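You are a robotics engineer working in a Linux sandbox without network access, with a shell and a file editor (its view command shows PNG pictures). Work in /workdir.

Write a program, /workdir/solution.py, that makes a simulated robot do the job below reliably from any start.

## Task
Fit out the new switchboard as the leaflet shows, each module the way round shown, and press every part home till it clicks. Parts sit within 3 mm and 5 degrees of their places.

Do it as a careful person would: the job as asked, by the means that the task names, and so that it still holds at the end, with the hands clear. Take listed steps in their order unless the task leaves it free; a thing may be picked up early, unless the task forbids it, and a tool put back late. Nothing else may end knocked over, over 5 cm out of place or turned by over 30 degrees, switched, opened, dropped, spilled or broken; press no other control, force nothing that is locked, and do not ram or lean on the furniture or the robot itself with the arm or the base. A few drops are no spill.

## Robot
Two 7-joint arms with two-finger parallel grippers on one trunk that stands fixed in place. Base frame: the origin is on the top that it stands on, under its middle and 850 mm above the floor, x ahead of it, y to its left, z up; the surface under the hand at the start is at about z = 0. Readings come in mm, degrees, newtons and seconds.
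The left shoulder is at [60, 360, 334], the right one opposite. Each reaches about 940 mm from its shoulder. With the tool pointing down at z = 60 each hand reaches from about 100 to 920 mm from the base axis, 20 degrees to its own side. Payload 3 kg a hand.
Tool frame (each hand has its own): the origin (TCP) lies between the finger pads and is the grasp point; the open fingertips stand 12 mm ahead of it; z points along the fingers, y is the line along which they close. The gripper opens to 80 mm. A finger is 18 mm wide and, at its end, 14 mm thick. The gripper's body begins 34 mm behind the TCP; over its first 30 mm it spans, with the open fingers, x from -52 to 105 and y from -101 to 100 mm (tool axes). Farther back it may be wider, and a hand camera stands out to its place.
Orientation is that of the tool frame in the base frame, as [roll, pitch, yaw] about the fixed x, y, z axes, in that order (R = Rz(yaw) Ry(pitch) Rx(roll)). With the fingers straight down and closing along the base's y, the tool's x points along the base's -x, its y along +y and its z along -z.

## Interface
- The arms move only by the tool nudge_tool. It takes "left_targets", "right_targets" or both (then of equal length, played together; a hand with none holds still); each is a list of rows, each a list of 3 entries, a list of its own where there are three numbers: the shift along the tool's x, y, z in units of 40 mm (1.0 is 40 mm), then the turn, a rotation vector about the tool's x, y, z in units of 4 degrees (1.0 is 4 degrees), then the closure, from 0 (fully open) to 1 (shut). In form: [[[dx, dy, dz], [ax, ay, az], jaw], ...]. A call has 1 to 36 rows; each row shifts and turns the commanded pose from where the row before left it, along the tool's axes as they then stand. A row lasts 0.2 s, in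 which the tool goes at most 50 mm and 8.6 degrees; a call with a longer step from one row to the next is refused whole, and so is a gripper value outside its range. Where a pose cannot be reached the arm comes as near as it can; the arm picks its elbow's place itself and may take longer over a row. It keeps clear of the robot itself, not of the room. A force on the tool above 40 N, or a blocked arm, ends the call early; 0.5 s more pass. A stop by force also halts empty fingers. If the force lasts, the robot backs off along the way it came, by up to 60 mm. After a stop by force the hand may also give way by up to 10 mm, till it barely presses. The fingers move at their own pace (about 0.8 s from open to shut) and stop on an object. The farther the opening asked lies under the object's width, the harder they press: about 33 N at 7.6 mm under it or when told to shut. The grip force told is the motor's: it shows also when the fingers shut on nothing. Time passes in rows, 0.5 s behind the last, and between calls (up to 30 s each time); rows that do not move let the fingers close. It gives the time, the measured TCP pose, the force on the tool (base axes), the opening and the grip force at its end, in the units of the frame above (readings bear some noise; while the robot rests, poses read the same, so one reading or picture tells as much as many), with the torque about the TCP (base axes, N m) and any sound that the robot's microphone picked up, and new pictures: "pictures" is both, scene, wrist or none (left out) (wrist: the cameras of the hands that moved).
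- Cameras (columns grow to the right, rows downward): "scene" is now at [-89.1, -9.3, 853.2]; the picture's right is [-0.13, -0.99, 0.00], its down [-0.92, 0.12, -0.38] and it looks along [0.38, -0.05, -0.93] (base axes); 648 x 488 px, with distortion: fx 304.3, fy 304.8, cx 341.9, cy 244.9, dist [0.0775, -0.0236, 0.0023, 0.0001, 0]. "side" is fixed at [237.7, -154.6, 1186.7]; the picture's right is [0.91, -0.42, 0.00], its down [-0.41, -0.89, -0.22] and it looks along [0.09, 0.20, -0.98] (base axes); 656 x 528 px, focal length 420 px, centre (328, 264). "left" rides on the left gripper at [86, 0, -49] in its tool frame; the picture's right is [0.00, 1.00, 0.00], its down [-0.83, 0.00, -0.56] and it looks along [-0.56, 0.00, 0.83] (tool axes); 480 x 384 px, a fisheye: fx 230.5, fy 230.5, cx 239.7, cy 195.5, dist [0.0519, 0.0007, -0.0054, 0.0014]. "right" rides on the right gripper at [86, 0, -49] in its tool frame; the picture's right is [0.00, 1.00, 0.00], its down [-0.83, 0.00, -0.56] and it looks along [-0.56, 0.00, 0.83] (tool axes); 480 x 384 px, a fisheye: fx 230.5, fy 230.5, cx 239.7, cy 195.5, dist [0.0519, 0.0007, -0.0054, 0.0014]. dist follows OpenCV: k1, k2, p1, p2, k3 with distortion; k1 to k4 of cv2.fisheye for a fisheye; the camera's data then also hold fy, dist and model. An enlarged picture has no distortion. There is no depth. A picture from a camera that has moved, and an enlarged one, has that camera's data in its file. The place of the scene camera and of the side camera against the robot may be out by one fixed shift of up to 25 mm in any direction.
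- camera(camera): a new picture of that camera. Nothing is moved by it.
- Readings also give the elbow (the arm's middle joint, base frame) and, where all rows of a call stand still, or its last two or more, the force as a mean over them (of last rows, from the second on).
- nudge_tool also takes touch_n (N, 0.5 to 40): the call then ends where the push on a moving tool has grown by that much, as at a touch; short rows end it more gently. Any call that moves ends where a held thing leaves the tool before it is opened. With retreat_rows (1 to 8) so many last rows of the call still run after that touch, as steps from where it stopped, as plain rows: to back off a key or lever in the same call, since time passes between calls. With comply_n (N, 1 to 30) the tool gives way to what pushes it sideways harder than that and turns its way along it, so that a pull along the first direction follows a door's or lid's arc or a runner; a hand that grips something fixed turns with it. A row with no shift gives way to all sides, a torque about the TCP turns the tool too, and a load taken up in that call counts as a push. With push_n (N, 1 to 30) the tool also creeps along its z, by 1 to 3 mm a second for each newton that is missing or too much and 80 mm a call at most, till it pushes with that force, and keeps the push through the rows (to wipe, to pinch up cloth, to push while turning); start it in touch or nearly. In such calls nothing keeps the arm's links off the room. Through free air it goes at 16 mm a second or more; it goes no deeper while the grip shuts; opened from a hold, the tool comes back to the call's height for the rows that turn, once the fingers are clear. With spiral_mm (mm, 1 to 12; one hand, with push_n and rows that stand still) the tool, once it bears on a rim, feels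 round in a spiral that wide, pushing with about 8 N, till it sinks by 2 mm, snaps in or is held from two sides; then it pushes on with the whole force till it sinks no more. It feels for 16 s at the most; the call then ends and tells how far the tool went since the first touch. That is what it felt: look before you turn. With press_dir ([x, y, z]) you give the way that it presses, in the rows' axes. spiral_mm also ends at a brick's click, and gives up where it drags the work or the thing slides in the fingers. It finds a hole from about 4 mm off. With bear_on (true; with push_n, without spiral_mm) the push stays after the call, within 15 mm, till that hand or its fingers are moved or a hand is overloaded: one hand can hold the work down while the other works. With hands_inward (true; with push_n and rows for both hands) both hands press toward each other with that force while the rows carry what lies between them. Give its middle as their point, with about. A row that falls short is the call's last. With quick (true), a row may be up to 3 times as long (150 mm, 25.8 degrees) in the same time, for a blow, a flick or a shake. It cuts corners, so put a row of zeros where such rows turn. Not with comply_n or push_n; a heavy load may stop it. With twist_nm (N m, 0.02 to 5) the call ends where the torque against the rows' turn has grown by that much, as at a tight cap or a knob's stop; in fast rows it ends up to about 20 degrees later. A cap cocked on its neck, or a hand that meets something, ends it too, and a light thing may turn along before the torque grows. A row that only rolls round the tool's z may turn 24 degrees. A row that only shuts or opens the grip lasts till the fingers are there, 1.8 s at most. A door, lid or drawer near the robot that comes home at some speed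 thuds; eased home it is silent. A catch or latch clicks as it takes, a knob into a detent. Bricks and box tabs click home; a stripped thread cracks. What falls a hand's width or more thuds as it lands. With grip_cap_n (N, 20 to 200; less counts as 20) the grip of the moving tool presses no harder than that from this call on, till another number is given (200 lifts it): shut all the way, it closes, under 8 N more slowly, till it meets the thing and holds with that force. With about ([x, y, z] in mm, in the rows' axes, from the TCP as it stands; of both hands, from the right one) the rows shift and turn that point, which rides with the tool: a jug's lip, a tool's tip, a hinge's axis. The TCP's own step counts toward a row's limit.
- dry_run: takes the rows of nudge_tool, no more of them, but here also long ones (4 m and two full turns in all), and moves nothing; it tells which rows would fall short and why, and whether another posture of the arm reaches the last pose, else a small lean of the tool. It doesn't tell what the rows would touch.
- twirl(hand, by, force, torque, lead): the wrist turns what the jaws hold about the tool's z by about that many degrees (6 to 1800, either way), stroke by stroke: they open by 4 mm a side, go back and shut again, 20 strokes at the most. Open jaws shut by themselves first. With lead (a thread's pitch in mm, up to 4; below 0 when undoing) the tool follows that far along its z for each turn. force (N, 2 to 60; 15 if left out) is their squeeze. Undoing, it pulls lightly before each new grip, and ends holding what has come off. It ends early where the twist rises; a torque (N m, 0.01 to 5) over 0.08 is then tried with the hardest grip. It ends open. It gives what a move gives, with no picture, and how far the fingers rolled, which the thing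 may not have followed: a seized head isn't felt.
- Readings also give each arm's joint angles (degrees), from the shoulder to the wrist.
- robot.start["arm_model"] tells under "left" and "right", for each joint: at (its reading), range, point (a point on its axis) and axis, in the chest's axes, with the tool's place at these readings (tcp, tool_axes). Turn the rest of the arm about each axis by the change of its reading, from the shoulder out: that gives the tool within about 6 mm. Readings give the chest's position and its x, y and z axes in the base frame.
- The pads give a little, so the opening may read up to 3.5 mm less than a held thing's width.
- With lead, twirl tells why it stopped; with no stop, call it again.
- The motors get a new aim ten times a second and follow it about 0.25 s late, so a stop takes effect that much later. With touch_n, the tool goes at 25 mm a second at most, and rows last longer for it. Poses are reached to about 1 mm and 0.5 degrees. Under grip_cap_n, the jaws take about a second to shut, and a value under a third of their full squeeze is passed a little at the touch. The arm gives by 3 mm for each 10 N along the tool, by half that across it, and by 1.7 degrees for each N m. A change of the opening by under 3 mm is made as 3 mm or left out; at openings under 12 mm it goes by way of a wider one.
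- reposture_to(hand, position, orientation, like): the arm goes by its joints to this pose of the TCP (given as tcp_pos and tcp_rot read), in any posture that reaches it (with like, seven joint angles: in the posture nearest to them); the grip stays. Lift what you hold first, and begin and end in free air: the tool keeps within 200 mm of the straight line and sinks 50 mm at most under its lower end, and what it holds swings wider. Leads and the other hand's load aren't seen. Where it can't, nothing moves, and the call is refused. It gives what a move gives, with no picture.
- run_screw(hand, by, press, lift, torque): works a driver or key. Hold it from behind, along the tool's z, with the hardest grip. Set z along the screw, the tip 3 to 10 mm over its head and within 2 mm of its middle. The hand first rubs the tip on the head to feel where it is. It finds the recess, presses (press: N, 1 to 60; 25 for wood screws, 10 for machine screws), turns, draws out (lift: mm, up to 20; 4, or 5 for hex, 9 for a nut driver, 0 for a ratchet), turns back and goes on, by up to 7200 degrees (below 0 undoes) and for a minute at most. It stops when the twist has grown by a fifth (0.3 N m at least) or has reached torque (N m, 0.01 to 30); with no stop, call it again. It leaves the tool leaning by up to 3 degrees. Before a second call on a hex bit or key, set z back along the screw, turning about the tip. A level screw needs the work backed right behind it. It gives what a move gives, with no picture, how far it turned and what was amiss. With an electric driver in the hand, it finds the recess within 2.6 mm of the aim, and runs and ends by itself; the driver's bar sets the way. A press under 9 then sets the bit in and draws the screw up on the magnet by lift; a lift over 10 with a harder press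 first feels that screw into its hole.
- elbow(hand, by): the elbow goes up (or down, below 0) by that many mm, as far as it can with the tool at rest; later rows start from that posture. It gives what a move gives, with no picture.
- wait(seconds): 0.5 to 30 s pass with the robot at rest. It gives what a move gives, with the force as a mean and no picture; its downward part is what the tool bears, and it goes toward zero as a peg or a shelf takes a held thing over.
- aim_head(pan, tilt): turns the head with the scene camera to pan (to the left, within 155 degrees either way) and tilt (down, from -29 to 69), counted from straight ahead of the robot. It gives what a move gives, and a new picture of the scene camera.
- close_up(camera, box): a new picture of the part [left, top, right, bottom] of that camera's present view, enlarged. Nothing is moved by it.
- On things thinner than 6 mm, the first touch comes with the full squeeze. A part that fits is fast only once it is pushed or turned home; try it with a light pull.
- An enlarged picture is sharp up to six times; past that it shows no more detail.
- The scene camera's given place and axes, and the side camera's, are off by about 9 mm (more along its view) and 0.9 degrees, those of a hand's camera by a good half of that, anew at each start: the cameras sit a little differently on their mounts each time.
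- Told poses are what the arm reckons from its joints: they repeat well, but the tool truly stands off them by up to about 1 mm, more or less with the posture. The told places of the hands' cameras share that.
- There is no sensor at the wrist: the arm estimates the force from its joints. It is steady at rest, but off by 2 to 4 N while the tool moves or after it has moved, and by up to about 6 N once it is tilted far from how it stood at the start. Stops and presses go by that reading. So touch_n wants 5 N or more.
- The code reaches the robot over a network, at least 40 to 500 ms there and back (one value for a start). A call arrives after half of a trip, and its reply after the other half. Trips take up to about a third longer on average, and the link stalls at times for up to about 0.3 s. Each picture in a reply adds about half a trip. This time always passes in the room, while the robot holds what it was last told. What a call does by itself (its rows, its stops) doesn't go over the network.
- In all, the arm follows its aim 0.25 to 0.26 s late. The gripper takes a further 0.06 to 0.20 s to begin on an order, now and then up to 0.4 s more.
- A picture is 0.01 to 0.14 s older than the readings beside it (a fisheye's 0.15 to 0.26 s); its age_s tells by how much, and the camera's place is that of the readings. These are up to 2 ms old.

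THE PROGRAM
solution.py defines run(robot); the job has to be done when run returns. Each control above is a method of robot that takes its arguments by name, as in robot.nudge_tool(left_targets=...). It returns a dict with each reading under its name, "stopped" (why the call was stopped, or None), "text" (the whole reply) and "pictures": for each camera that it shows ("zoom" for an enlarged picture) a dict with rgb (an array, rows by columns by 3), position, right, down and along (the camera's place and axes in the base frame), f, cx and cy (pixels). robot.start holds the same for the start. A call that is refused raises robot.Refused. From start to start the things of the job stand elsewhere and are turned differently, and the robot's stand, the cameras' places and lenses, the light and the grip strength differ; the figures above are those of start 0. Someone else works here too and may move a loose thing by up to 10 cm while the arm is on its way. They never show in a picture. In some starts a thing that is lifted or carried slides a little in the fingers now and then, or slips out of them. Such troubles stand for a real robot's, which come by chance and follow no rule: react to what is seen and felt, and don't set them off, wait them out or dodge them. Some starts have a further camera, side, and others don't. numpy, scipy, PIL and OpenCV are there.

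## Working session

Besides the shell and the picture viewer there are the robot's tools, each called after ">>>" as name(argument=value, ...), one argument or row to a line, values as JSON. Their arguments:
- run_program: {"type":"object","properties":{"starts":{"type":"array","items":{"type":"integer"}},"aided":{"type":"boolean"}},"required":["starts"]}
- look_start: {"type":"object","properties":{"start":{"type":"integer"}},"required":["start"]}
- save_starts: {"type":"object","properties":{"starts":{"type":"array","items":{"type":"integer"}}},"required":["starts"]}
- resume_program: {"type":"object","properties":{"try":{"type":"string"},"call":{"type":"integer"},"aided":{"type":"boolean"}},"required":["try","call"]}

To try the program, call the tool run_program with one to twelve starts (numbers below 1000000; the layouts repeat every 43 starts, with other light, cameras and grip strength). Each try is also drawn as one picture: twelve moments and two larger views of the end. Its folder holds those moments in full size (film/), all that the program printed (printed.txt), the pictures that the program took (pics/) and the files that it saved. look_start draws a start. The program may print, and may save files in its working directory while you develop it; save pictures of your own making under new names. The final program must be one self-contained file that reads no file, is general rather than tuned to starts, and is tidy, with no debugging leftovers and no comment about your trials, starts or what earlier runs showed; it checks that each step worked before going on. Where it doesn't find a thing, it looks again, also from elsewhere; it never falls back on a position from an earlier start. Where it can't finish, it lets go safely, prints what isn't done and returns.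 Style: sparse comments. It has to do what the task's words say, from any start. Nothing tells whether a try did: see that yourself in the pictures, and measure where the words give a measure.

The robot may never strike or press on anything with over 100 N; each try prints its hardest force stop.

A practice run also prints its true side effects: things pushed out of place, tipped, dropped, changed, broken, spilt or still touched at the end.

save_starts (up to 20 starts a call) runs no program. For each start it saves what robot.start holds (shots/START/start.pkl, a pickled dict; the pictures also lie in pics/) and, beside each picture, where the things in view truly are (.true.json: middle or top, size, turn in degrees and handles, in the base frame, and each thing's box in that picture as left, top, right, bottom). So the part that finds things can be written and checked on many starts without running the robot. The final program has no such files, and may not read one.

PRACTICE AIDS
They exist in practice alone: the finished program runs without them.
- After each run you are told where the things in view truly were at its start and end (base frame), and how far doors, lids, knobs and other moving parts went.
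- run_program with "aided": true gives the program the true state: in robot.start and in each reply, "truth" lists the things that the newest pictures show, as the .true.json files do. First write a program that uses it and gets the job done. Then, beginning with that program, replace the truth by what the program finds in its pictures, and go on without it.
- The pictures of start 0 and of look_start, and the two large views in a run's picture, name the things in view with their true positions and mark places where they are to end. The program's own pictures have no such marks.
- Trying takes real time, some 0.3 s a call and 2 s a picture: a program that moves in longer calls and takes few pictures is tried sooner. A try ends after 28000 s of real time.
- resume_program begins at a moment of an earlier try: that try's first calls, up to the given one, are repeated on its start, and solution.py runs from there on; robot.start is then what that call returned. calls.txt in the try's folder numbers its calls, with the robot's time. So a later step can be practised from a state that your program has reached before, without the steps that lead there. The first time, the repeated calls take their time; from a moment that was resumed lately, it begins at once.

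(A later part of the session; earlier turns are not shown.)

View /workdir/v/a.png

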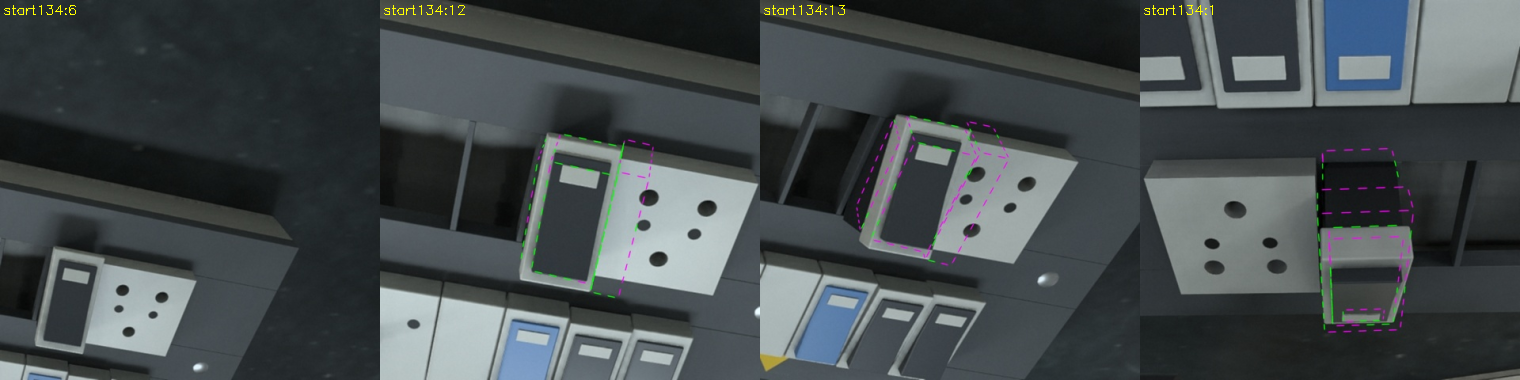

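```bash
cd /workdir && ls src && wc -l src/* && cat src/e_job.py
```

```text
a_head.py
b_shapes.py
c_vision.py
d_motion.py
e_job.py
e_job_old.py
   76 src/a_head.py
  224 src/b_shapes.py
  295 src/c_vision.py
  372 src/d_motion.py
  620 src/e_job.py
  321 src/e_job_old.py
 1908 total

# ---------------------------------------------------------------- the job

# The leaflet's steps; places are in the case's frame, whose y points to the yellow arrow.
SUNK = 12.5
STEPS = [(kind, flat(*place)) for kind, place in (
    ('black rocker', (-56.25, 32, SUNK)), ('black rocker', (-33.75, 32, SUNK)),
    ('blue bell push', (-11.25, 32, SUNK)), ('blank module', (11.25, 32, SUNK)),
    ('fan regulator', (45, 32, SUNK)),
    ('white outlet', (-45, -32, SUNK)), ('black rocker', (-11.25, -32, SUNK)),
    ('red lamp rocker', (11.25, -32, SUNK)), ('grey outlet', (45, -32, SUNK)),
    (COVER, (0, 0, 36)),
    ('knob', (45, 32, 45.5)),
    ('green cap', (-45, -32, 36.5)), ('orange cap', (45, -32, 36.5)))]


@dataclass
class Handling:
    """How a kind of part is taken, put in and pressed, in its own frame."""
    grips: list         # each the tool's yaw, its place along x, the width between the fingers, and its rank
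    height: float       # of the TCP in the grip
    entry: float = 0    # how far over its seat it begins to go in
    let_go: float = 0   # how far over its seat it may be let go
    floor: float = 0    # the level that the fingertips must not pass while they hold it
    spot: np.ndarray = None     # where the fingertips press
    spread: float = 0   # their opening for that


def handling_of_fallen(kind):
    """With the camera's side toward the part's top, a lean of the hand raises that top; other grips only move it."""
    (tilt, height, width), shape = FALLEN[kind][2:], SHAPES[kind]
    x, _, z = apply(shape.attitude, (0, 0, height))
    length = np.ptp(shape.edges[..., 0]) + 1
    grips = [(0, x, width, 0), (180, x, width, 2 * (tilt < 180)), (90, 0, length, 4), (270, 0, length, 4)]
    return Handling(grips, max(20, z, shape.top - 12))


ACROSS = [(90, 0, 21.7, 0), (270, 0, 21.7, 0), (0, 0, 44, 1), (180, 0, 44, 1)]
ROCKER = Handling(ACROSS, 36.5, 23.5, 20.5, 50.5, flat(4, -7, 35.7))
WIDE = Handling([(yaw, 0, 44, 0) for yaw in QUARTERS], 36.5, 23.5, 20.5, 50.5, flat(0, 0, FACE), spread=14)
CAP = Handling([(90, 0, 13.8, 0), (270, 0, 13.8, 0)], 27, 9, 6, 0, flat(0, 0, 26.2))
HANDLING = {
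    'black rocker': ROCKER, 'blue bell push': ROCKER, 'red lamp rocker': ROCKER,
    'blank module': Handling(ACROSS, 36.5, 23.5, 20.5, 50.5, flat(4, 0, FACE)),
    'fan regulator': WIDE, 'white outlet': WIDE, 'grey outlet': WIDE, 'green cap': CAP, 'orange cap': CAP,
    'knob': Handling([(yaw, 0, 25, yaw % 180 == 0) for yaw in QUARTERS], 18, 9.5, 6.5, 0, flat(0, 0, 16)),
    # The cover's middle bar ends lower than the modules, so one edge of the tilted fingers presses it.
    COVER: Handling([(180, 45, 18, 0), (0, -45, 18, 1), (0, 45, 18, 6), (180, -45, 18, 6)], 12.5, 9.5, 11, 46,
                    pose((0, -2, 8), turn('x', 15)) @ flat(0, 14, 0)),
    **{kind: handling_of_fallen(kind) for kind in FALLEN},
}
PARKING = {'left': pointing_down((380, 500, 380), 180), 'right': pointing_down((280, -620, 400), 135)}
WINDOWS = {'case': [(265, -50, 130), (265, -230, 130), (265, 130, 130)],
           COVER: [(300, -385, 130), (300, -540, 130), (300, -230, 130), (265, -50, 130)],
           'tray': [(305, y, 100) for y in (150, 300, 450)]}
STEEPEST_LEAN, LEANING_HEIGHT = 72, 38


def square(x, y, half, z):
    return np.array([(x + a * half, y + b * half, z) for a in (-1, 1) for b in (-1, 1)])


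def corners(kind, place):
    points = SHAPES[kind].edges.reshape(-1, 3)
    return apply(place, np.stack(np.meshgrid(*np.c_[points.min(0), points.max(0)]), -1).reshape(-1, 3))


def upright(tool):
    return pointing_down(tool[:3, 3], yaw_of(tool))


def unrolled(tool):
    return pointing_down(tool[:3, 3], yaw_of(tool), lean_of(tool))


def at_height(tool, z):
    return shifted(tool, (0, 0, z - tool[2, 3]))


def lookout(x, y, yaw=0):
    return pointing_down((max(x, 345), y, 220), yaw)


def is_near(tool, other, gap):
    return norm((tool - other)[:3, 3] * [1, 1, 0.15]) < gap and abs(wrap(yaw_of(tool) - yaw_of(other))) < 15


def grip_width(kind, hold):
    return next(width for yaw, _, width, _ in HANDLING[kind].grips if abs(wrap(yaw - yaw_of(hold))) < 45)


def fallen_kinds(kind):
    return [name for name in FALLEN if FALLEN[name][0] == kind]


class Job:
    def __init__(self, robot):
        self.robot = robot
        self.arms = {side: Arm(robot, side) for side in ('left', 'right')}
        self.arm = None
        self.seen, self.fitted, self.barred = [], [], []
        self.case, self.board = None, assembly([])
        self.case_lost, self.case_rough = True, True
        self.tray_yaw, self.tray_end = None, None
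        self.released, self.misses = None, 0
        self.dropped, self.searches = {}, []

    def use(self, side):
        """Only one arm at a time is out over the work."""
        if self.arm is not self.arms[side]:
            other = self.arms['right' if side == 'left' else 'left']
            other.travel(PARKING[other.side])
            self.arm, self.case_rough = self.arms[side], True
        if not self.arm.calibrated:
            self.calibrate()

    # ---- finding things

    def is_board(self, view, part):
        if not is_over(self.case, part.place):
            return False
        if part.kind == COVER:
            return part.support < GOOD
        fitted = part.place[2, 3] < 30 and any(apart(part.place, self.case @ seat) < 16 for _, seat in self.fitted)
        return fitted and part.kind not in FALLEN or shows_through(view, self.board, self.case, part)

    def note(self, view, kinds, window, least=FAIR):
        """Adds the parts in a window of the counter to those known."""
        levels = [TRAY_FLOOR, COUNTER]
        if self.dropped.keys() & kinds and apart(self.case, flat(*window)) < 135 + window[2]:
            levels += [CASE_TOP, *IN_SLOT]
        found = [sighting for sighting in recognise(view, kinds, window, self.case, levels)
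                 if sighting.support > least and not self.is_board(view, sighting)]
        self.seen = found + [old for old in self.seen if not any(new.replaces(old) for new in found)]
        return found

    def lose_sight(self, kind, y):
        self.seen = [part for part in self.seen if part.kind != kind and part.kind not in FALLEN]
        self.dropped[kind], self.released = y, None
        self.plan_searches(kind)

    def plan_searches(self, kind):
        if kind == COVER:
            windows = sorted(WINDOWS[kind], key=lambda window: abs(window[1] - self.dropped.get(kind, -400)))
        else:
            places = self.dropped.get(kind, 300) + np.array([0, -200, 200, -400, 400])
            windows = [(305, y, 100) for y in places if -350 < y < 850]
        self.searches = [(window, yaw) for yaw in (0, 40, -40) for window in windows]

    def overlook(self, window, yaw=0):
        x, y, half = window
        self.arm.travel(lookout(x + 40, y, yaw))
        return self.arm.look(square(x, y, half + (25 if half < 120 else 60), 30))

    def search(self, kind, window, yaw):
        """Looks for a part that is missing; for a small one, enlarged patch by patch."""
        view = self.overlook(window, yaw)
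        if kind == COVER:
            self.note(view, [kind], window)
            return
        for x in 135, 225, 315, 400:
            for y in window[1] - 50, window[1] + 50:
                self.note(self.arm.look(square(x, y, 75, 20)), SMALL_PARTS + fallen_kinds(kind), (x, y, 55), CLEAR)

    def find_case(self):
        board = assembly(STEPS[:len(self.fitted) + bool(self.released)])
        windows = WINDOWS['case'] if self.case is None else [(*self.case[:2, 3], 130), *WINDOWS['case']]
        for yaw in (0, 40, -40):
            for window in windows:
                view = self.overlook(window, yaw)
                fits = [fit_freely(view, board, place @ flat(0, 0, 0, angle), 6)
                        for place in likely_places(view, board, COUNTER, window, 2) for angle in (0, 180)]
                fits = [(borne.mean() - 0.06 * (colour_misfits(view, board, place).mean() - 1), place)
                        for place, borne in fits]
                log('find case', [(p[:3, 3], round(yaw_of(p)), round(s, 2)) for s, p in fits])
                support, place = max(fits, key=lambda fitted: fitted[0], default=(0, None))
                if support > FAIR:
                    along = view.camera[:3, 2]
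                    self.case = flat(*place[:3, 3] - along * place[2, 3] / along[2], yaw_of(place))
                    self.case_lost, self.case_rough = False, True
                    return
        raise Trouble('the case is nowhere to be seen')

    def calibrate(self):
        """Finds how the hand's camera sits on its mount, from views of the case from three sides."""
        arm, board = self.arm, self.board
        for attempt in range(4):
            if self.case_lost or attempt:
                self.find_case()
            views = []
            for yaw, back, z in ((90, 10, 150), (0, 30, 125), (-90, 20, 110)):
                yaw += yaw_of(self.case) + 25 * attempt
                arm.travel(pointing_down(apply(flat(*self.case[:2, 3], z, yaw), (-back, 0, 0)), yaw))
                view = arm.look(corners('case', self.case))
                place, borne = fit_freely(view, board, self.case, 20)
                views.append((view.told, np.linalg.inv(view.camera) @ place, borne.mean()))

            def misfit(values):
                case = flat(*values[6:8], 0, values[8])
                return np.concatenate([*(twist_between(case, twisted(told, values[:6]) @ seen) * [1, 1, 1, 2, 2, 2]
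                                         for told, seen, _ in views), values[:6] * [0.1, 0.1, 0.1, 1, 1, 1]])

            result = least_squares(misfit, np.r_[arm.mount, self.case[:2, 3], yaw_of(self.case)])
            log('calib', result.x, [round(v[2], 2) for v in views], np.abs(result.fun[:-6]).max())
            if np.abs(result.fun[:-6]).max() < 1.5 and min(support for _, _, support in views) > FAIR:
                arm.mount, arm.calibrated = result.x[:6], True
                self.case = flat(*result.x[6:8], 0, result.x[8])
                return
        raise Trouble(f'the {arm.side} camera cannot be calibrated')

    def read_tray(self):
        """The parts lie on the tray all one way round, which the rockers show."""
        for yaw in (0, 40, -40):
            for window in WINDOWS['tray']:
                self.note(self.overlook(window, yaw), SMALL_PARTS, window, CLEAR)
            log([(s.kind, s.place[:2, 3].round().tolist(), round(yaw_of(s.place)), round(s.support, 2)) for s in self.seen])
            yaws = np.array([yaw_of(part.place) for part in self.seen if SHAPES[part.kind].lookalikes != (0,)])
            agreeing = (np.abs(wrap(yaws[:, None] - yaws)) < 6).sum(1)
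            if agreeing.max(initial=0) >= 3:
                self.tray_yaw, self.tray_end = yaws[agreeing.argmax()], max(part.place[1, 3] for part in self.seen) + 45
                return
        raise Trouble('the tray of parts is nowhere to be seen')

    def way_round(self, part):
        """A part that looks the same both ways round is taken to lie as the others do."""
        if SHAPES[part.kind].lookalikes == (0,):
            period = 1 if part.kind == 'knob' else 180
            off = yaw_of(part.place) - (yaw_of(self.case) if is_over(self.case, part.place) else self.tray_yaw)
            return part.place @ flat(0, 0, 0, wrap(off, period) - off)
        return part.place

    # ---- taking a part

    def finger_room(self, kind, place, hold):
        """The free space beside the fingers when they lie against the part."""
        room, back = 30, np.linalg.inv(place @ hold)
        for other in self.seen:
            if apart(other.place, place) > 20 and other.kind != COVER:
                x, y, z = apply(back @ other.place, SHAPES[other.kind].edges.reshape(-1, 3)).T
                beside = (z < FINGER_REACH + 2) & (np.abs(x) < 11)
                room = min([room, *(np.abs(y[beside]) - grip_width(kind, hold) / 2 - 14)])
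        return room

    def choose_hold(self, part, seat):
        """The cost of the easiest grip on a part, and the tool's pose for it in the part's frame."""
        way, place, ease, options = HANDLING[part.kind], self.way_round(part), self.arm.kinematics.ease, []
        for yaw, slide, _, rank in way.grips:
            hold = pointing_down((slide, 0, way.height), yaw)
            tool = place @ hold
            if part.kind != COVER:
                tool = pointing_down(tool[:3, 3], yaw_of(tool), -9 * self.arm.kinematics.is_cramped(tool))
                hold = np.linalg.inv(place) @ tool
            too_far = max(0, overreach(apply(tool, HAND_RIM)))
            too_deep = max(0, way.floor + FINGER_REACH - tool[2, 3]) * is_over(self.case, place)
            failures = sum(is_near(tool, bad, 12) for bad in self.barred)
            cost = (ease(tool) + ease(shifted(tool, (0, 0, 28)))
                    + (0 if part.kind in FALLEN else ease(self.case @ seat @ hold))
                    + (10 * too_far if too_far < 50 or part.kind == COVER else np.inf)
                    + 100 * max(0, 4 - self.finger_room(part.kind, place, hold)) ** 2 + 300 * too_deep
                    + 0.3 * abs(wrap(yaw_of(tool) - yaw_of(self.arm.aim))) + 500 * rank + 5000 * failures)
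            options.append((cost, hold))
        return min(options, key=lambda option: option[0])

    def hover(self, part, hold):
        tool = self.way_round(part) @ hold
        return unrolled(shifted(tool, (0, 0, 32 if part.kind in SMALL_PARTS else 46)))

    def vantage(self, part, hold):
        """Where the hand has its last look at a part; how a fallen one lies shows best from high above."""
        return lookout(*part.place[:2, 3] - (60, 0)) if part.kind in FALLEN else self.hover(part, hold)

    def is_solid(self, part):
        """A real part shows the same from a second place, which a chance match, as on the leaflet, does not."""
        x, y, z = part.place[:3, 3]
        self.arm.travel(lookout(x - 30, y + 100))
        view = self.arm.look(square(x, y, 50, z + 21))
        place, borne = fit(view, SHAPES[part.kind], part.place, [3, 3, 0, 0, 0, 0], [3, 3, 2, 3, 3, 2])
        second = weigh(view, part.kind, place, borne)
        log('  second look', round(second.support, 2), round(second.evidence))
        show(view, [(SHAPES[part.kind], second.place)])
        return second.support > CLEAR

    def reach(self, goal):
        """Travels to a pose, which stays barred if that fails."""
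        self.barred.append(goal)
        self.arm.travel(goal)
        self.barred.pop()

    def approach(self, kind, seat):
        """Brings the hand over a part of this kind, as a fresh close look shows it; gives the part and the hold."""
        wanted = [kind, *fallen_kinds(kind)]
< truncated lines 306-329 >
...                cost, hold = self.choose_hold(part, seat)
                    log('close', part.kind, part.place[:3, 3], round(yaw_of(part.place), 1), 'sup %.2f ev %.0f cost %.0f' % (part.support, part.evidence, cost), 'hold', round(yaw_of(hold)))
                    ready = cost < np.inf and is_near(self.vantage(part, hold), self.arm.aim, 8)
                    if part.support < GOOD or ready and part.kind in FALLEN and not self.is_solid(part):
                        self.seen.remove(part)
                    elif ready:
                        return part, hold
        raise Trouble(f'no {kind} is to be seen within reach')

    def lower(self, goal, gap):
        """Goes down to the goal, making up for the arm's lag from gap mm above it; ends at a touch.

        Gives how far above the goal the tool stands.
        """
        arm = self.arm
        above = shifted(goal, (0, 0, gap))
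        if not arm.nudge(above, pace=5, touch_n=9):
            lag = (arm.tool[:3, 3] - above[:3, 3]) * [1, 1, 0]
            arm.nudge(shifted(goal, -lag), pace=2, touch_n=9)
        log('  lower end', arm.tool[:3, 3] - goal[:3, 3], arm.reading('wrist_force'), arm.reading('width'), (arm.reply['stopped'] or '')[20:90])
        return arm.tool[2, 3] - goal[2, 3]

    def take(self, kind, place, hold):
        """From above a part: grips it and lifts it."""
        arm, width = self.arm, grip_width(kind, hold)
        tool = place @ hold @ flat(0, (0, 1.3, -1.3)[self.misses % 3], 0)
        hover = at_height(tool, arm.aim[2, 3])
        play = 7 if is_over(self.case, place) else np.clip(self.finger_room(kind, place, hold), 4, 12)
        arm.nudge(hover, opening=width + play)
        arm.nudge()
        self.misses += 1
        self.barred.append(tool)
        short = self.lower(tool, SHAPES[kind].top + FINGER_REACH + 3 - hold[2, 3])
        if short > (5.5 if kind in FALLEN else 2.5):
            arm.nudge(hover)
            raise Trouble(f'the fingers met something beside the {kind}')
        if short > 2.5:
            arm.nudge(shifted(tool, (0, 0, short + 1)))
        arm.nudge(opening=0)
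        log('  gripped', arm.reading('width'), arm.reading('gripper_force'))
        if abs(arm.reading('width') - width + 1) > (7 if kind in FALLEN else 2.5):
            arm.nudge(opening=width + 6)
            arm.nudge(hover)
            raise Trouble(f'the {kind} is not between the fingers')
        self.seen = [other for other in self.seen if apart(other.place, place) > 10]
        self.released, self.misses, self.barred = None, 0, []
        slide = np.linalg.inv(arm.tool) @ place @ upright(hold)
        slide[1, 3] = 0
        arm.held = Load(kind, place, upright(hold), slide, float(arm.reading('width')))
        arm.nudge(unrolled(hover), pace=6)

    def bare_ground(self):
        """The plainest place on the counter beyond the tray, with room for the hand behind it."""
        view = self.overlook((360, self.tray_end + 200, 130))
        patch = np.stack(np.meshgrid(np.arange(-90, 90, 3), np.arange(-50, 130, 3), 0), -1)[:, :, 0]

        def clutter(place):
            colours = np.log(cv2.GaussianBlur(view.sample(view.project(patch + place)), (0, 0), 2) + 15)
            return np.percentile(norm(colours - np.median(colours, (0, 1))), 97)

        return min(((x, self.tray_end + y, COUNTER) for x in (345, 375) for y in (100, 140, 180, 220)), key=clutter)

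    def stand_up(self, part, hold):
        """Sets a fallen part down on bare ground, turned toward upright as far as the hand can lean."""
        arm, shape, kind = self.arm, SHAPES[part.kind], FALLEN[part.kind][0]
        tilt = tilt_of(part.place @ shape.attitude)
        aside = 0 if tilt > 165 else yaw_of(hold)
        x, y, z = self.bare_ground()
        self.reach(self.hover(part, hold))
        self.take(part.kind, part.place, hold)
        above = pointing_down((x, y, CARRY_HEIGHT), aside - 90)
        tool = pointing_down((x, y, z), aside - 90, min(tilt, STEEPEST_LEAN) if abs(aside) < 45 else 0)
        lowest = apply(tool @ arm.held.place, shape.edges)[..., 2].min()
        log('stand up', part.kind, round(tilt), x, round(y), round(aside), round(lowest, 1))
        arm.travel(above)
        arm.nudge(at_height(tool, CARRY_HEIGHT))
        self.lower(at_height(tool, max(-lowest - 0.5, LEANING_HEIGHT * (lean_of(tool) > 50))), 12)
        self.release()
        self.lose_sight(kind, y)
        self.seen.append(Sighting(kind, flat(x, y, z, yaw_of(above)), FAIR, 0))
        arm.nudge(at_height(arm.aim, CARRY_HEIGHT))
        arm.nudge(above, opening=80)

    def fetch(self, kind, seat):
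        for _ in range(5):
            part, hold = self.approach(kind, seat)
            if part.kind == kind:
                self.take(kind, self.way_round(part), hold)
                return
            self.stand_up(part, hold)
        raise Trouble(f'the {kind} does not stay upright')

    # ---- putting it in

    def track_case(self, view, blockers):
        span = 8 if self.case_rough else 5
        case, borne = fit(view, self.board, self.case, [span, span, 0, 0, 0, 1.5], [3, 3, 0, 0, 0, 1], blockers)
        log('case', twist_between(self.case, case)[[0, 1, 5]], round(borne.mean(), 2))
        # The slots repeat, so a case that has been moved may still seem to fit a little way off.
        if borne.mean() < 0.4 or not self.case_rough and apart(case, self.case) > 2.5:
            self.case_lost = True
            raise Trouble('the case is not where it was')
        self.case, self.case_rough = case, False

    def sight_seat(self, seat):
        """From above the seat: how the held part hangs, and where the seat is."""
        arm, load = self.arm, self.arm.held
        shape = joined([(load.kind, np.linalg.inv(load.hold))])
        view = arm.look(np.vstack([corners(load.kind, arm.tool @ load.place),
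                                   square(*(self.case @ seat)[:2, 3], 50, 36)]))
        held, borne = fit(view, shape, arm.tool @ load.slide, [3, 1, 6, 0, 0, 0], [2, 0.7, 3, 0.4, 0.4, 0.5])
        tipped, better = fit(view, shape, arm.tool @ load.slide, [6, 1, 6, 0, 9, 0], [2, 0.7, 3, 0.4, 3, 0.5])
        if better.mean() > borne.mean() + 0.15:
            held, borne = tipped, better
        log('held', twist_between(arm.tool, held), round(borne.mean(), 2), round(better.mean(), 2))
        if borne.mean() < GOOD:
            self.put_back()
            raise Trouble(f'the {load.kind} has shifted in the fingers')
        load.slide = np.linalg.inv(arm.tool) @ held
        self.track_case(view, [shape.solid(held)])
        show(view, [(shape, held), (self.board, self.case)])

    def release(self):
        arm, load = self.arm, self.arm.held
        arm.held = None
        arm.nudge(opening=grip_width(load.kind, load.hold) + 7)
        arm.nudge(shifted(arm.aim, (0, 0, 25)), pace=6)

    def put_back(self):
        arm, load = self.arm, self.arm.held
        tool = load.origin @ np.linalg.inv(load.place)
        arm.travel(unrolled(shifted(tool, (0, 0, 30))))
        arm.nudge(shifted(tool, (0, 0, 30)))
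        self.lower(shifted(tool, (0, 0, -1)), 12)
        self.release()
        if is_over(self.case, load.origin) and load.kind not in FALLEN:
            self.released = load
        else:
            self.seen.append(Sighting(load.kind, load.origin, GOOD, 0))

    def insert(self, kind, seat):
        """Lets go of the held part once it has gone some way into its seat."""
        arm, load, way = self.arm, self.arm.held, HANDLING[kind]
        lift = self.board.top + 5 - seat[2, 3]

        def goal(above, aside=(0, 0)):
            return self.case @ seat @ flat(*aside, above) @ np.linalg.inv(load.place)

        if not self.attempt(arm.travel, unrolled(goal(lift))):
            if arm.held:
                self.barred.append(load.origin @ load.hold)
                self.put_back()
            raise Trouble(f'the {kind} has not come to its seat')
        checkpoint(self, 'over')
        for aside in (0, 0), (0, 0), (1.3, 0), (-1.3, 0), (0, 1.3), (0, -1.3):
            for _ in range(3):
                self.sight_seat(seat)
                off = apart(goal(lift), arm.tool)
                arm.nudge(goal(lift))
                if off < 2:
                    break
            floor = way.floor + 2 * (load.hold[0, 3] < 0)
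            depth = max(-1, floor - apply(goal(0), FINGERTIPS)[:, 2].min())
            arm.clicked = False
            reached = depth + self.lower(goal(depth, aside), max(way.entry + 3 - depth, 3))
            log('  reached', round(reached, 1), 'of', round(depth, 1))
            if way.let_go < reached < way.entry + 3 and not floor:
                arm.nudge(push_n=9, spiral_mm=3)
                reached = arm.tool[2, 3] - goal(0)[2, 3]
                arm.aim = arm.tool
                log('  spiral', round(reached, 1), arm.tool[:3, 3] - goal(0)[:3, 3])
            if reached < max(way.let_go, depth + 1.2):
                self.released = load
                self.release()
                return
            arm.nudge(goal(lift, aside), pace=6)
        if way is CAP and not load.reversed:
            load.hold, load.origin = flat(0, 0, 0, 180) @ load.hold, load.origin @ flat(0, 0, 0, 180)
            load.reversed = True
        else:
            self.put_back()
        raise Trouble(f'the {kind} does not go in')

    def inspect(self, kind, seat):
        """Looks whether the part that was let go stands in its seat, and the case in its place."""
        arm, shape, way = self.arm, SHAPES[kind], HANDLING[kind]
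        hover = self.case @ seat @ flat(0, 0, way.entry + 20) @ self.released.hold
        if norm(arm.tool[:3, 3] - hover[:3, 3]) > 25:
            arm.travel(hover)
        view = arm.look(np.vstack([corners(kind, self.case @ seat), square(*(self.case @ seat)[:2, 3], 45, 40)]))
        halfway = self.case @ seat @ flat(0, 0, way.entry / 2)
        place, borne = fit(view, shape, halfway, [3, 3, way.entry / 2 + 2, 0, 0, 0],
                           [1, 1, 5, 1, 1, 0 if kind == 'knob' else 1], [self.board.solid(self.case)])
        log('inspect', twist_between(self.case @ seat, place), round(borne.mean(), 2))
        show(view, [(shape, place)])
        if kind in SMALL_PARTS or borne.mean() < CLEAR:
            self.track_case(view, [shape.solid(place)])
        return borne.mean() > FAIR

    def press(self, kind, seat, most):
        """Presses a part down with growing force till it clicks; gives how far over its seat it stayed."""
        arm, way = self.arm, HANDLING[kind]
        home = self.case @ seat @ way.spot @ pointing_down((0, 0, FINGER_REACH), yaw_of(self.released.hold))
        hover = shifted(home, (0, 0, way.entry + 6))
        above = at_height(home, max(hover[2, 3], arm.aim[2, 3]))
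        if arm.nudge(above, opening=way.spread):
            arm.travel(upright(above))
        arm.nudge(hover)
        rest = arm.reading('wrist_force')[2]
        self.lower(shifted(home, (0, 0, -2)), way.entry)
        trace = []
        rubs = [4.5, 3.5, 2.5] if kind == COVER else []
        for _ in range(24):
            trace.append('%.1f/%.0f' % (arm.tool[2, 3] - home[2, 3], arm.reading('wrist_force')[2] - rest))
            clicked, force = arm.clicked, arm.reading('wrist_force')[2] - rest
            if force > (22 if clicked else most) or arm.tool[2, 3] < home[2, 3] - 3:
                break
            if rubs and force > 7 and arm.tool[2, 3] > home[2, 3] + 3:
                # The cover lies on the modules' heads; slid about, it drops over them.
                trace.append('RUB')
                arm.rub(rubs.pop())
            elif arm.nudge(shifted(arm.aim, (0, 0, -1.5))) or clicked:
                break
        log('  press', *trace, 'CLICK' if arm.clicked else 'NO CLICK')
        proud = arm.tool[2, 3] - home[2, 3]
        arm.nudge(shifted(hover, (0, 0, 10)), pace=8)
        arm.nudge(upright(arm.aim), opening=80)
        return proud

    def install(self, kind, seat):
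        if self.case_lost or self.tray_yaw is None:
            self.use('left')
            if self.case_lost:
                self.find_case()
            if self.tray_yaw is None:
                self.read_tray()
        self.use('right' if kind == COVER else 'left')
        if self.arm.held and self.arm.held.kind in FALLEN:
            self.put_back()
        if not self.released:
            if not self.arm.held:
                self.fetch(kind, seat)
            self.insert(kind, seat)
        checkpoint(self, 'placed')
        seen = self.inspect(kind, seat)
        proud = self.press(kind, seat, 30 if seen else 8)
        if proud < -2.5:
            self.lose_sight(kind, self.case[1, 3])
            raise Trouble(f'the {kind} is not in its seat')
        stuck = HANDLING[kind].entry - 3
        if not self.arm.clicked and (proud < stuck or not seen):
            proud = self.press(kind, seat, 32)
        if proud > stuck and kind == COVER:
            self.lose_sight(kind, self.case[1, 3])
        elif proud > stuck:
            self.take(kind, self.case @ seat @ flat(0, 0, proud), self.released.hold)
        if proud > 2.5 or not self.arm.clicked:
            raise Trouble(f'the {kind} has not clicked home')
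        self.released = None
        self.fitted.append((kind, seat))
        self.board = assembly(self.fitted)

    def back_off(self, kind, seat):
        arm = self.arm
        if arm and arm.lost:
            place = arm.tool @ arm.lost.place
            self.lose_sight(kind, place[1, 3])
            if arm.lost.kind == kind and apart(place, self.case @ seat) < 4:
                self.released = arm.lost
            arm.lost = None
        if arm:
            clear = 95 if self.case is not None and is_over(self.case, arm.tool) else 70
            arm.nudge(unrolled(at_height(arm.tool, max(clear, arm.tool[2, 3]))), pace=8)
            if not arm.held:
                arm.nudge(opening=80)

    def attempt(self, action, *arguments):
        try:
            action(*arguments)
            return True
        except (Trouble, self.robot.Refused) as trouble:
            print(f'{action.__name__}: {trouble}')
            return False

    def run(self):
        for kind, seat in STEPS[len(self.fitted):]:
            checkpoint(self, kind)
            self.plan_searches(kind)
            for _ in range(9):
                if self.attempt(self.install, kind, seat):
                    break
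                self.attempt(self.back_off, kind, seat)
            else:
                break
        for arm in self.arms.values():
            if arm.held:
                self.attempt(self.use, arm.side)
                self.attempt(self.put_back)
        if self.arm:
            self.attempt(self.arm.travel, PARKING[self.arm.side])
        undone = [kind for kind, _ in STEPS[len(self.fitted):]]
        print('Not fitted: ' + ', '.join(undone) if undone else 'Every part has clicked home.')


def run(robot):
    Job(robot).run()
```

```bash
cd /workdir && cat p41.py && cat build.sh && cat final.py && cat dbg.py
```

```text
del STEPS[7:]
def _run(robot):
    job=restore(robot,'056_start134/state331');a=job.arm;a.held,a.lost=None,a.held;a.aim=a.tool
    job.back_off(*STEPS[6]);log('released',job.released is not None)
    if CLEARIT: job.released=None
    job.run()
CLEARIT=True
#!/bin/bash
cd /workdir; cat src/a_head.py src/b_shapes.py src/c_vision.py src/d_motion.py "$@" > solution.py; python3 -m py_compile solution.py
import re,ast,sys,subprocess
s=''.join(open(f'/workdir/src/{f}.py').read() for f in ('a_head','b_shapes','c_vision','d_motion','e_job'))
out=[l for l in s.split('\n') if not re.match(r'\s*(log\(|show\(|note_reply\(|checkpoint\(|trace\b)',l)]
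s='\n'.join(out)
s=re.sub(r'\n+(# -{20})',r'\n\n\n\1',s).rstrip('\n')+'\n'
s=re.sub(r'\n{4,}','\n\n\n',s)
open('/workdir/solution.py','w').write(s)
tree=ast.parse(s)
import builtins
names=[n for n in ast.walk(tree) if isinstance(n,ast.Name)]
loads={n.id for n in names if isinstance(n.ctx,ast.Load)};stores={n.id for n in names if isinstance(n.ctx,ast.Store)}
defs={n.name for n in ast.walk(tree) if isinstance(n,(ast.FunctionDef,ast.ClassDef))}
args={a.arg for a in ast.walk(tree) if isinstance(a,ast.arg)}
imports={(a.asname or a.name) for n in ast.walk(tree) if isinstance(n,(ast.Import,ast.ImportFrom)) for a in n.names}
exc={n.name for n in ast.walk(tree) if isinstance(n,ast.ExceptHandler)}
attrs={n.attr for n in ast.walk(tree) if isinstance(n,ast.Attribute) and isinstance(n.ctx,ast.Load)}
print('undefined',loads-stores-defs-args-imports-exc-set(dir(builtins)))
print('unused',(stores|defs|imports)-loads-attrs-{'_','run','__init__'})
print('unused attrs',{n.attr for n in ast.walk(tree) if isinstance(n,ast.Attribute) and isinstance(n.ctx,ast.Store)}-attrs)
for f in ast.walk(tree):
    if isinstance(f,ast.FunctionDef):
        ns=[n for n in ast.walk(f) if isinstance(n,ast.Name)]
        u=({n.id for n in ns if isinstance(n.ctx,ast.Store)}|{a.arg for a in f.args.args})-{n.id for n in ns if isinstance(n.ctx,ast.Load)}-{'_','self'}
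        if u: print('unused in',f.name,u)
print(len(s.split('\n')),'lines; longest',max(map(len,s.split('\n'))),'; over 125:',sum(len(l)>125 for l in s.split('\n')))


import pickle, traceback, builtins, time as _time
np.set_printoptions(precision=2,suppress=True,linewidth=200,legacy='1.25')
_View=View.__init__
_n=[0];_calls=[0]
_log=open('log.txt','w');_jl=open('joints.txt','w');_al=open('adopt.txt','w')
def log(*a): builtins.print(*a,file=_log,flush=True)
def print(*a): log('PRINT',*a);builtins.print(*a)
def _init(self,picture,told,mount,blockers):
    _View(self,picture,told,mount,blockers);_n[0]+=1;self.n=_n[0]
    p=dict(picture);p.update(told=told,mount=mount.copy(),blockers=blockers);self.picture=p;self.canvas=np.asarray(p['rgb'])[:,:,::-1].copy()
    pickle.dump(p,open('v%03d.pkl'%self.n,'wb'));_log.write('[v%03d] '%self.n)
    cv2.imwrite('v%03d.jpg'%self.n,self.canvas)
View.__init__=_init
def show(v,items):
    im=v.canvas
    for shape,T in items:
        c=Contour(v,shape,T,1,[s2.solid(T2) for s2,T2 in items if s2 is not shape])
        if not c.count: continue
        w=c.nearest(c.moves(T),.45)[1]**2
        for e,wi in zip(v.project(apply(T,shape.edges[c.shown])),w):
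            m=e.mean(0);e=m+(e-m)*.5
            cv2.line(im,tuple((e[0]*16).astype(int)),tuple((e[1]*16).astype(int)),(0,255,0) if wi>.4 else (255,0,255),1,cv2.LINE_AA,4)
    cv2.imwrite('v%03d.jpg'%v.n,im)
def note_reply(arm,stopped):
    q=arm.reading('joint angles')
    if q[3]>150 and arm.tool[2,3]<90: builtins.print(_calls[0],arm.tool[:3,3].round(),round(lean_of(arm.tool)),q.round(),'gap',arm.kinematics.wrist_gap(q[None]).round(),stopped and stopped[:60],file=_jl,flush=True)
    h=[l for l in arm.reply['text'].split('\n') if 'heard' in l]
    if h or (stopped and 'the force' not in stopped[:45]): log('   !',_calls[0],arm.tool[:3,3].round(),'w',arm.reading('width'),h,stopped)
def _plain(x):
    if isinstance(x,(Sighting,Load)): return (type(x).__name__,dict(x.__dict__))
    return x
def _back(x):
    return globals()[x[0]](**x[1]) if isinstance(x,tuple) and x and x[0] in('Sighting','Load') else x
def checkpoint(job,name):
    log('=====' if name in SHAPES else '  --',name,'t',(job.arm or job.arms['left']).reply['time'],'call',_calls[0])
    d={k:v for k,v in job.__dict__.items() if k not in('robot','arms','arm','board')}
    d['seen']=[_plain(s) for s in job.seen];d['released']=_plain(job.released)
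    arms={s:{k:_plain(v) for k,v in a.__dict__.items() if k not in('robot','kinematics')} for s,a in job.arms.items()}
    pickle.dump((d,arms,job.arm and job.arm.side),open('state%d.pk'%_calls[0],'wb'))
def restore(robot,f):
    d,arms,side=pickle.load(open('/workdir/runs/'+f+'.pk','rb'))
    job=Job.__new__(Job);job.__dict__.update(d);job.seen=[_back(s) for s in job.seen];job.robot=robot;job.arms={};job.released=_back(d.get('released'));job.__dict__.setdefault('misses',0);job.__dict__.setdefault('dropped',{});job.__dict__.setdefault('tray_end',460);job.__dict__.setdefault('case_lost',False)
    for s,v in arms.items():
        a=job.arms[s]=Arm.__new__(Arm);a.__dict__.update({k:_back(x) for k,x in v.items()});a.robot=robot;a.__dict__.setdefault('lost',None);a.kinematics=Kinematics(robot.start,s);a.reply=robot.start
    job.arm=job.arms.get(side);job.board=assembly(job.fitted);_calls[0]=int(f.split('state')[1])
    return job
class _Counting:
    def __init__(s,r): s._r=r;s._q={};s.start=r.start;s.Refused=r.Refused
    def __getattr__(s,n):
        def f(**k):
            _calls[0]+=1
            try: r=getattr(s._r,n)(**k)
            except s.Refused as e:
                if n=='reposture_to': _al.write(repr((_calls[0],k['hand'],list(s._q.get(k['hand'],[])),k['like'],None,str(e)))+'\n');_al.flush()
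                raise
            if n=='reposture_to': _al.write(repr((_calls[0],k['hand'],list(s._q.get(k['hand'],[])),k['like'],list(r[k['hand']+'_joint angles']),r['stopped']))+'\n');_al.flush()
            for h in ('left','right'):
                if h+'_joint angles' in r: s._q[h]=r[h+'_joint angles']
            if r.get('stopped') and 'force' in r['stopped'] and 'as much as was asked' not in r['stopped']: log('   ! FORCE',_calls[0],r['stopped'][:200])
            return r
        return f
_run=run
def run(robot):
    try: _run(_Counting(robot))
    except Exception as e:
        log(traceback.format_exc());builtins.print('EXC',repr(e))
    log('END calls',_calls[0])
```

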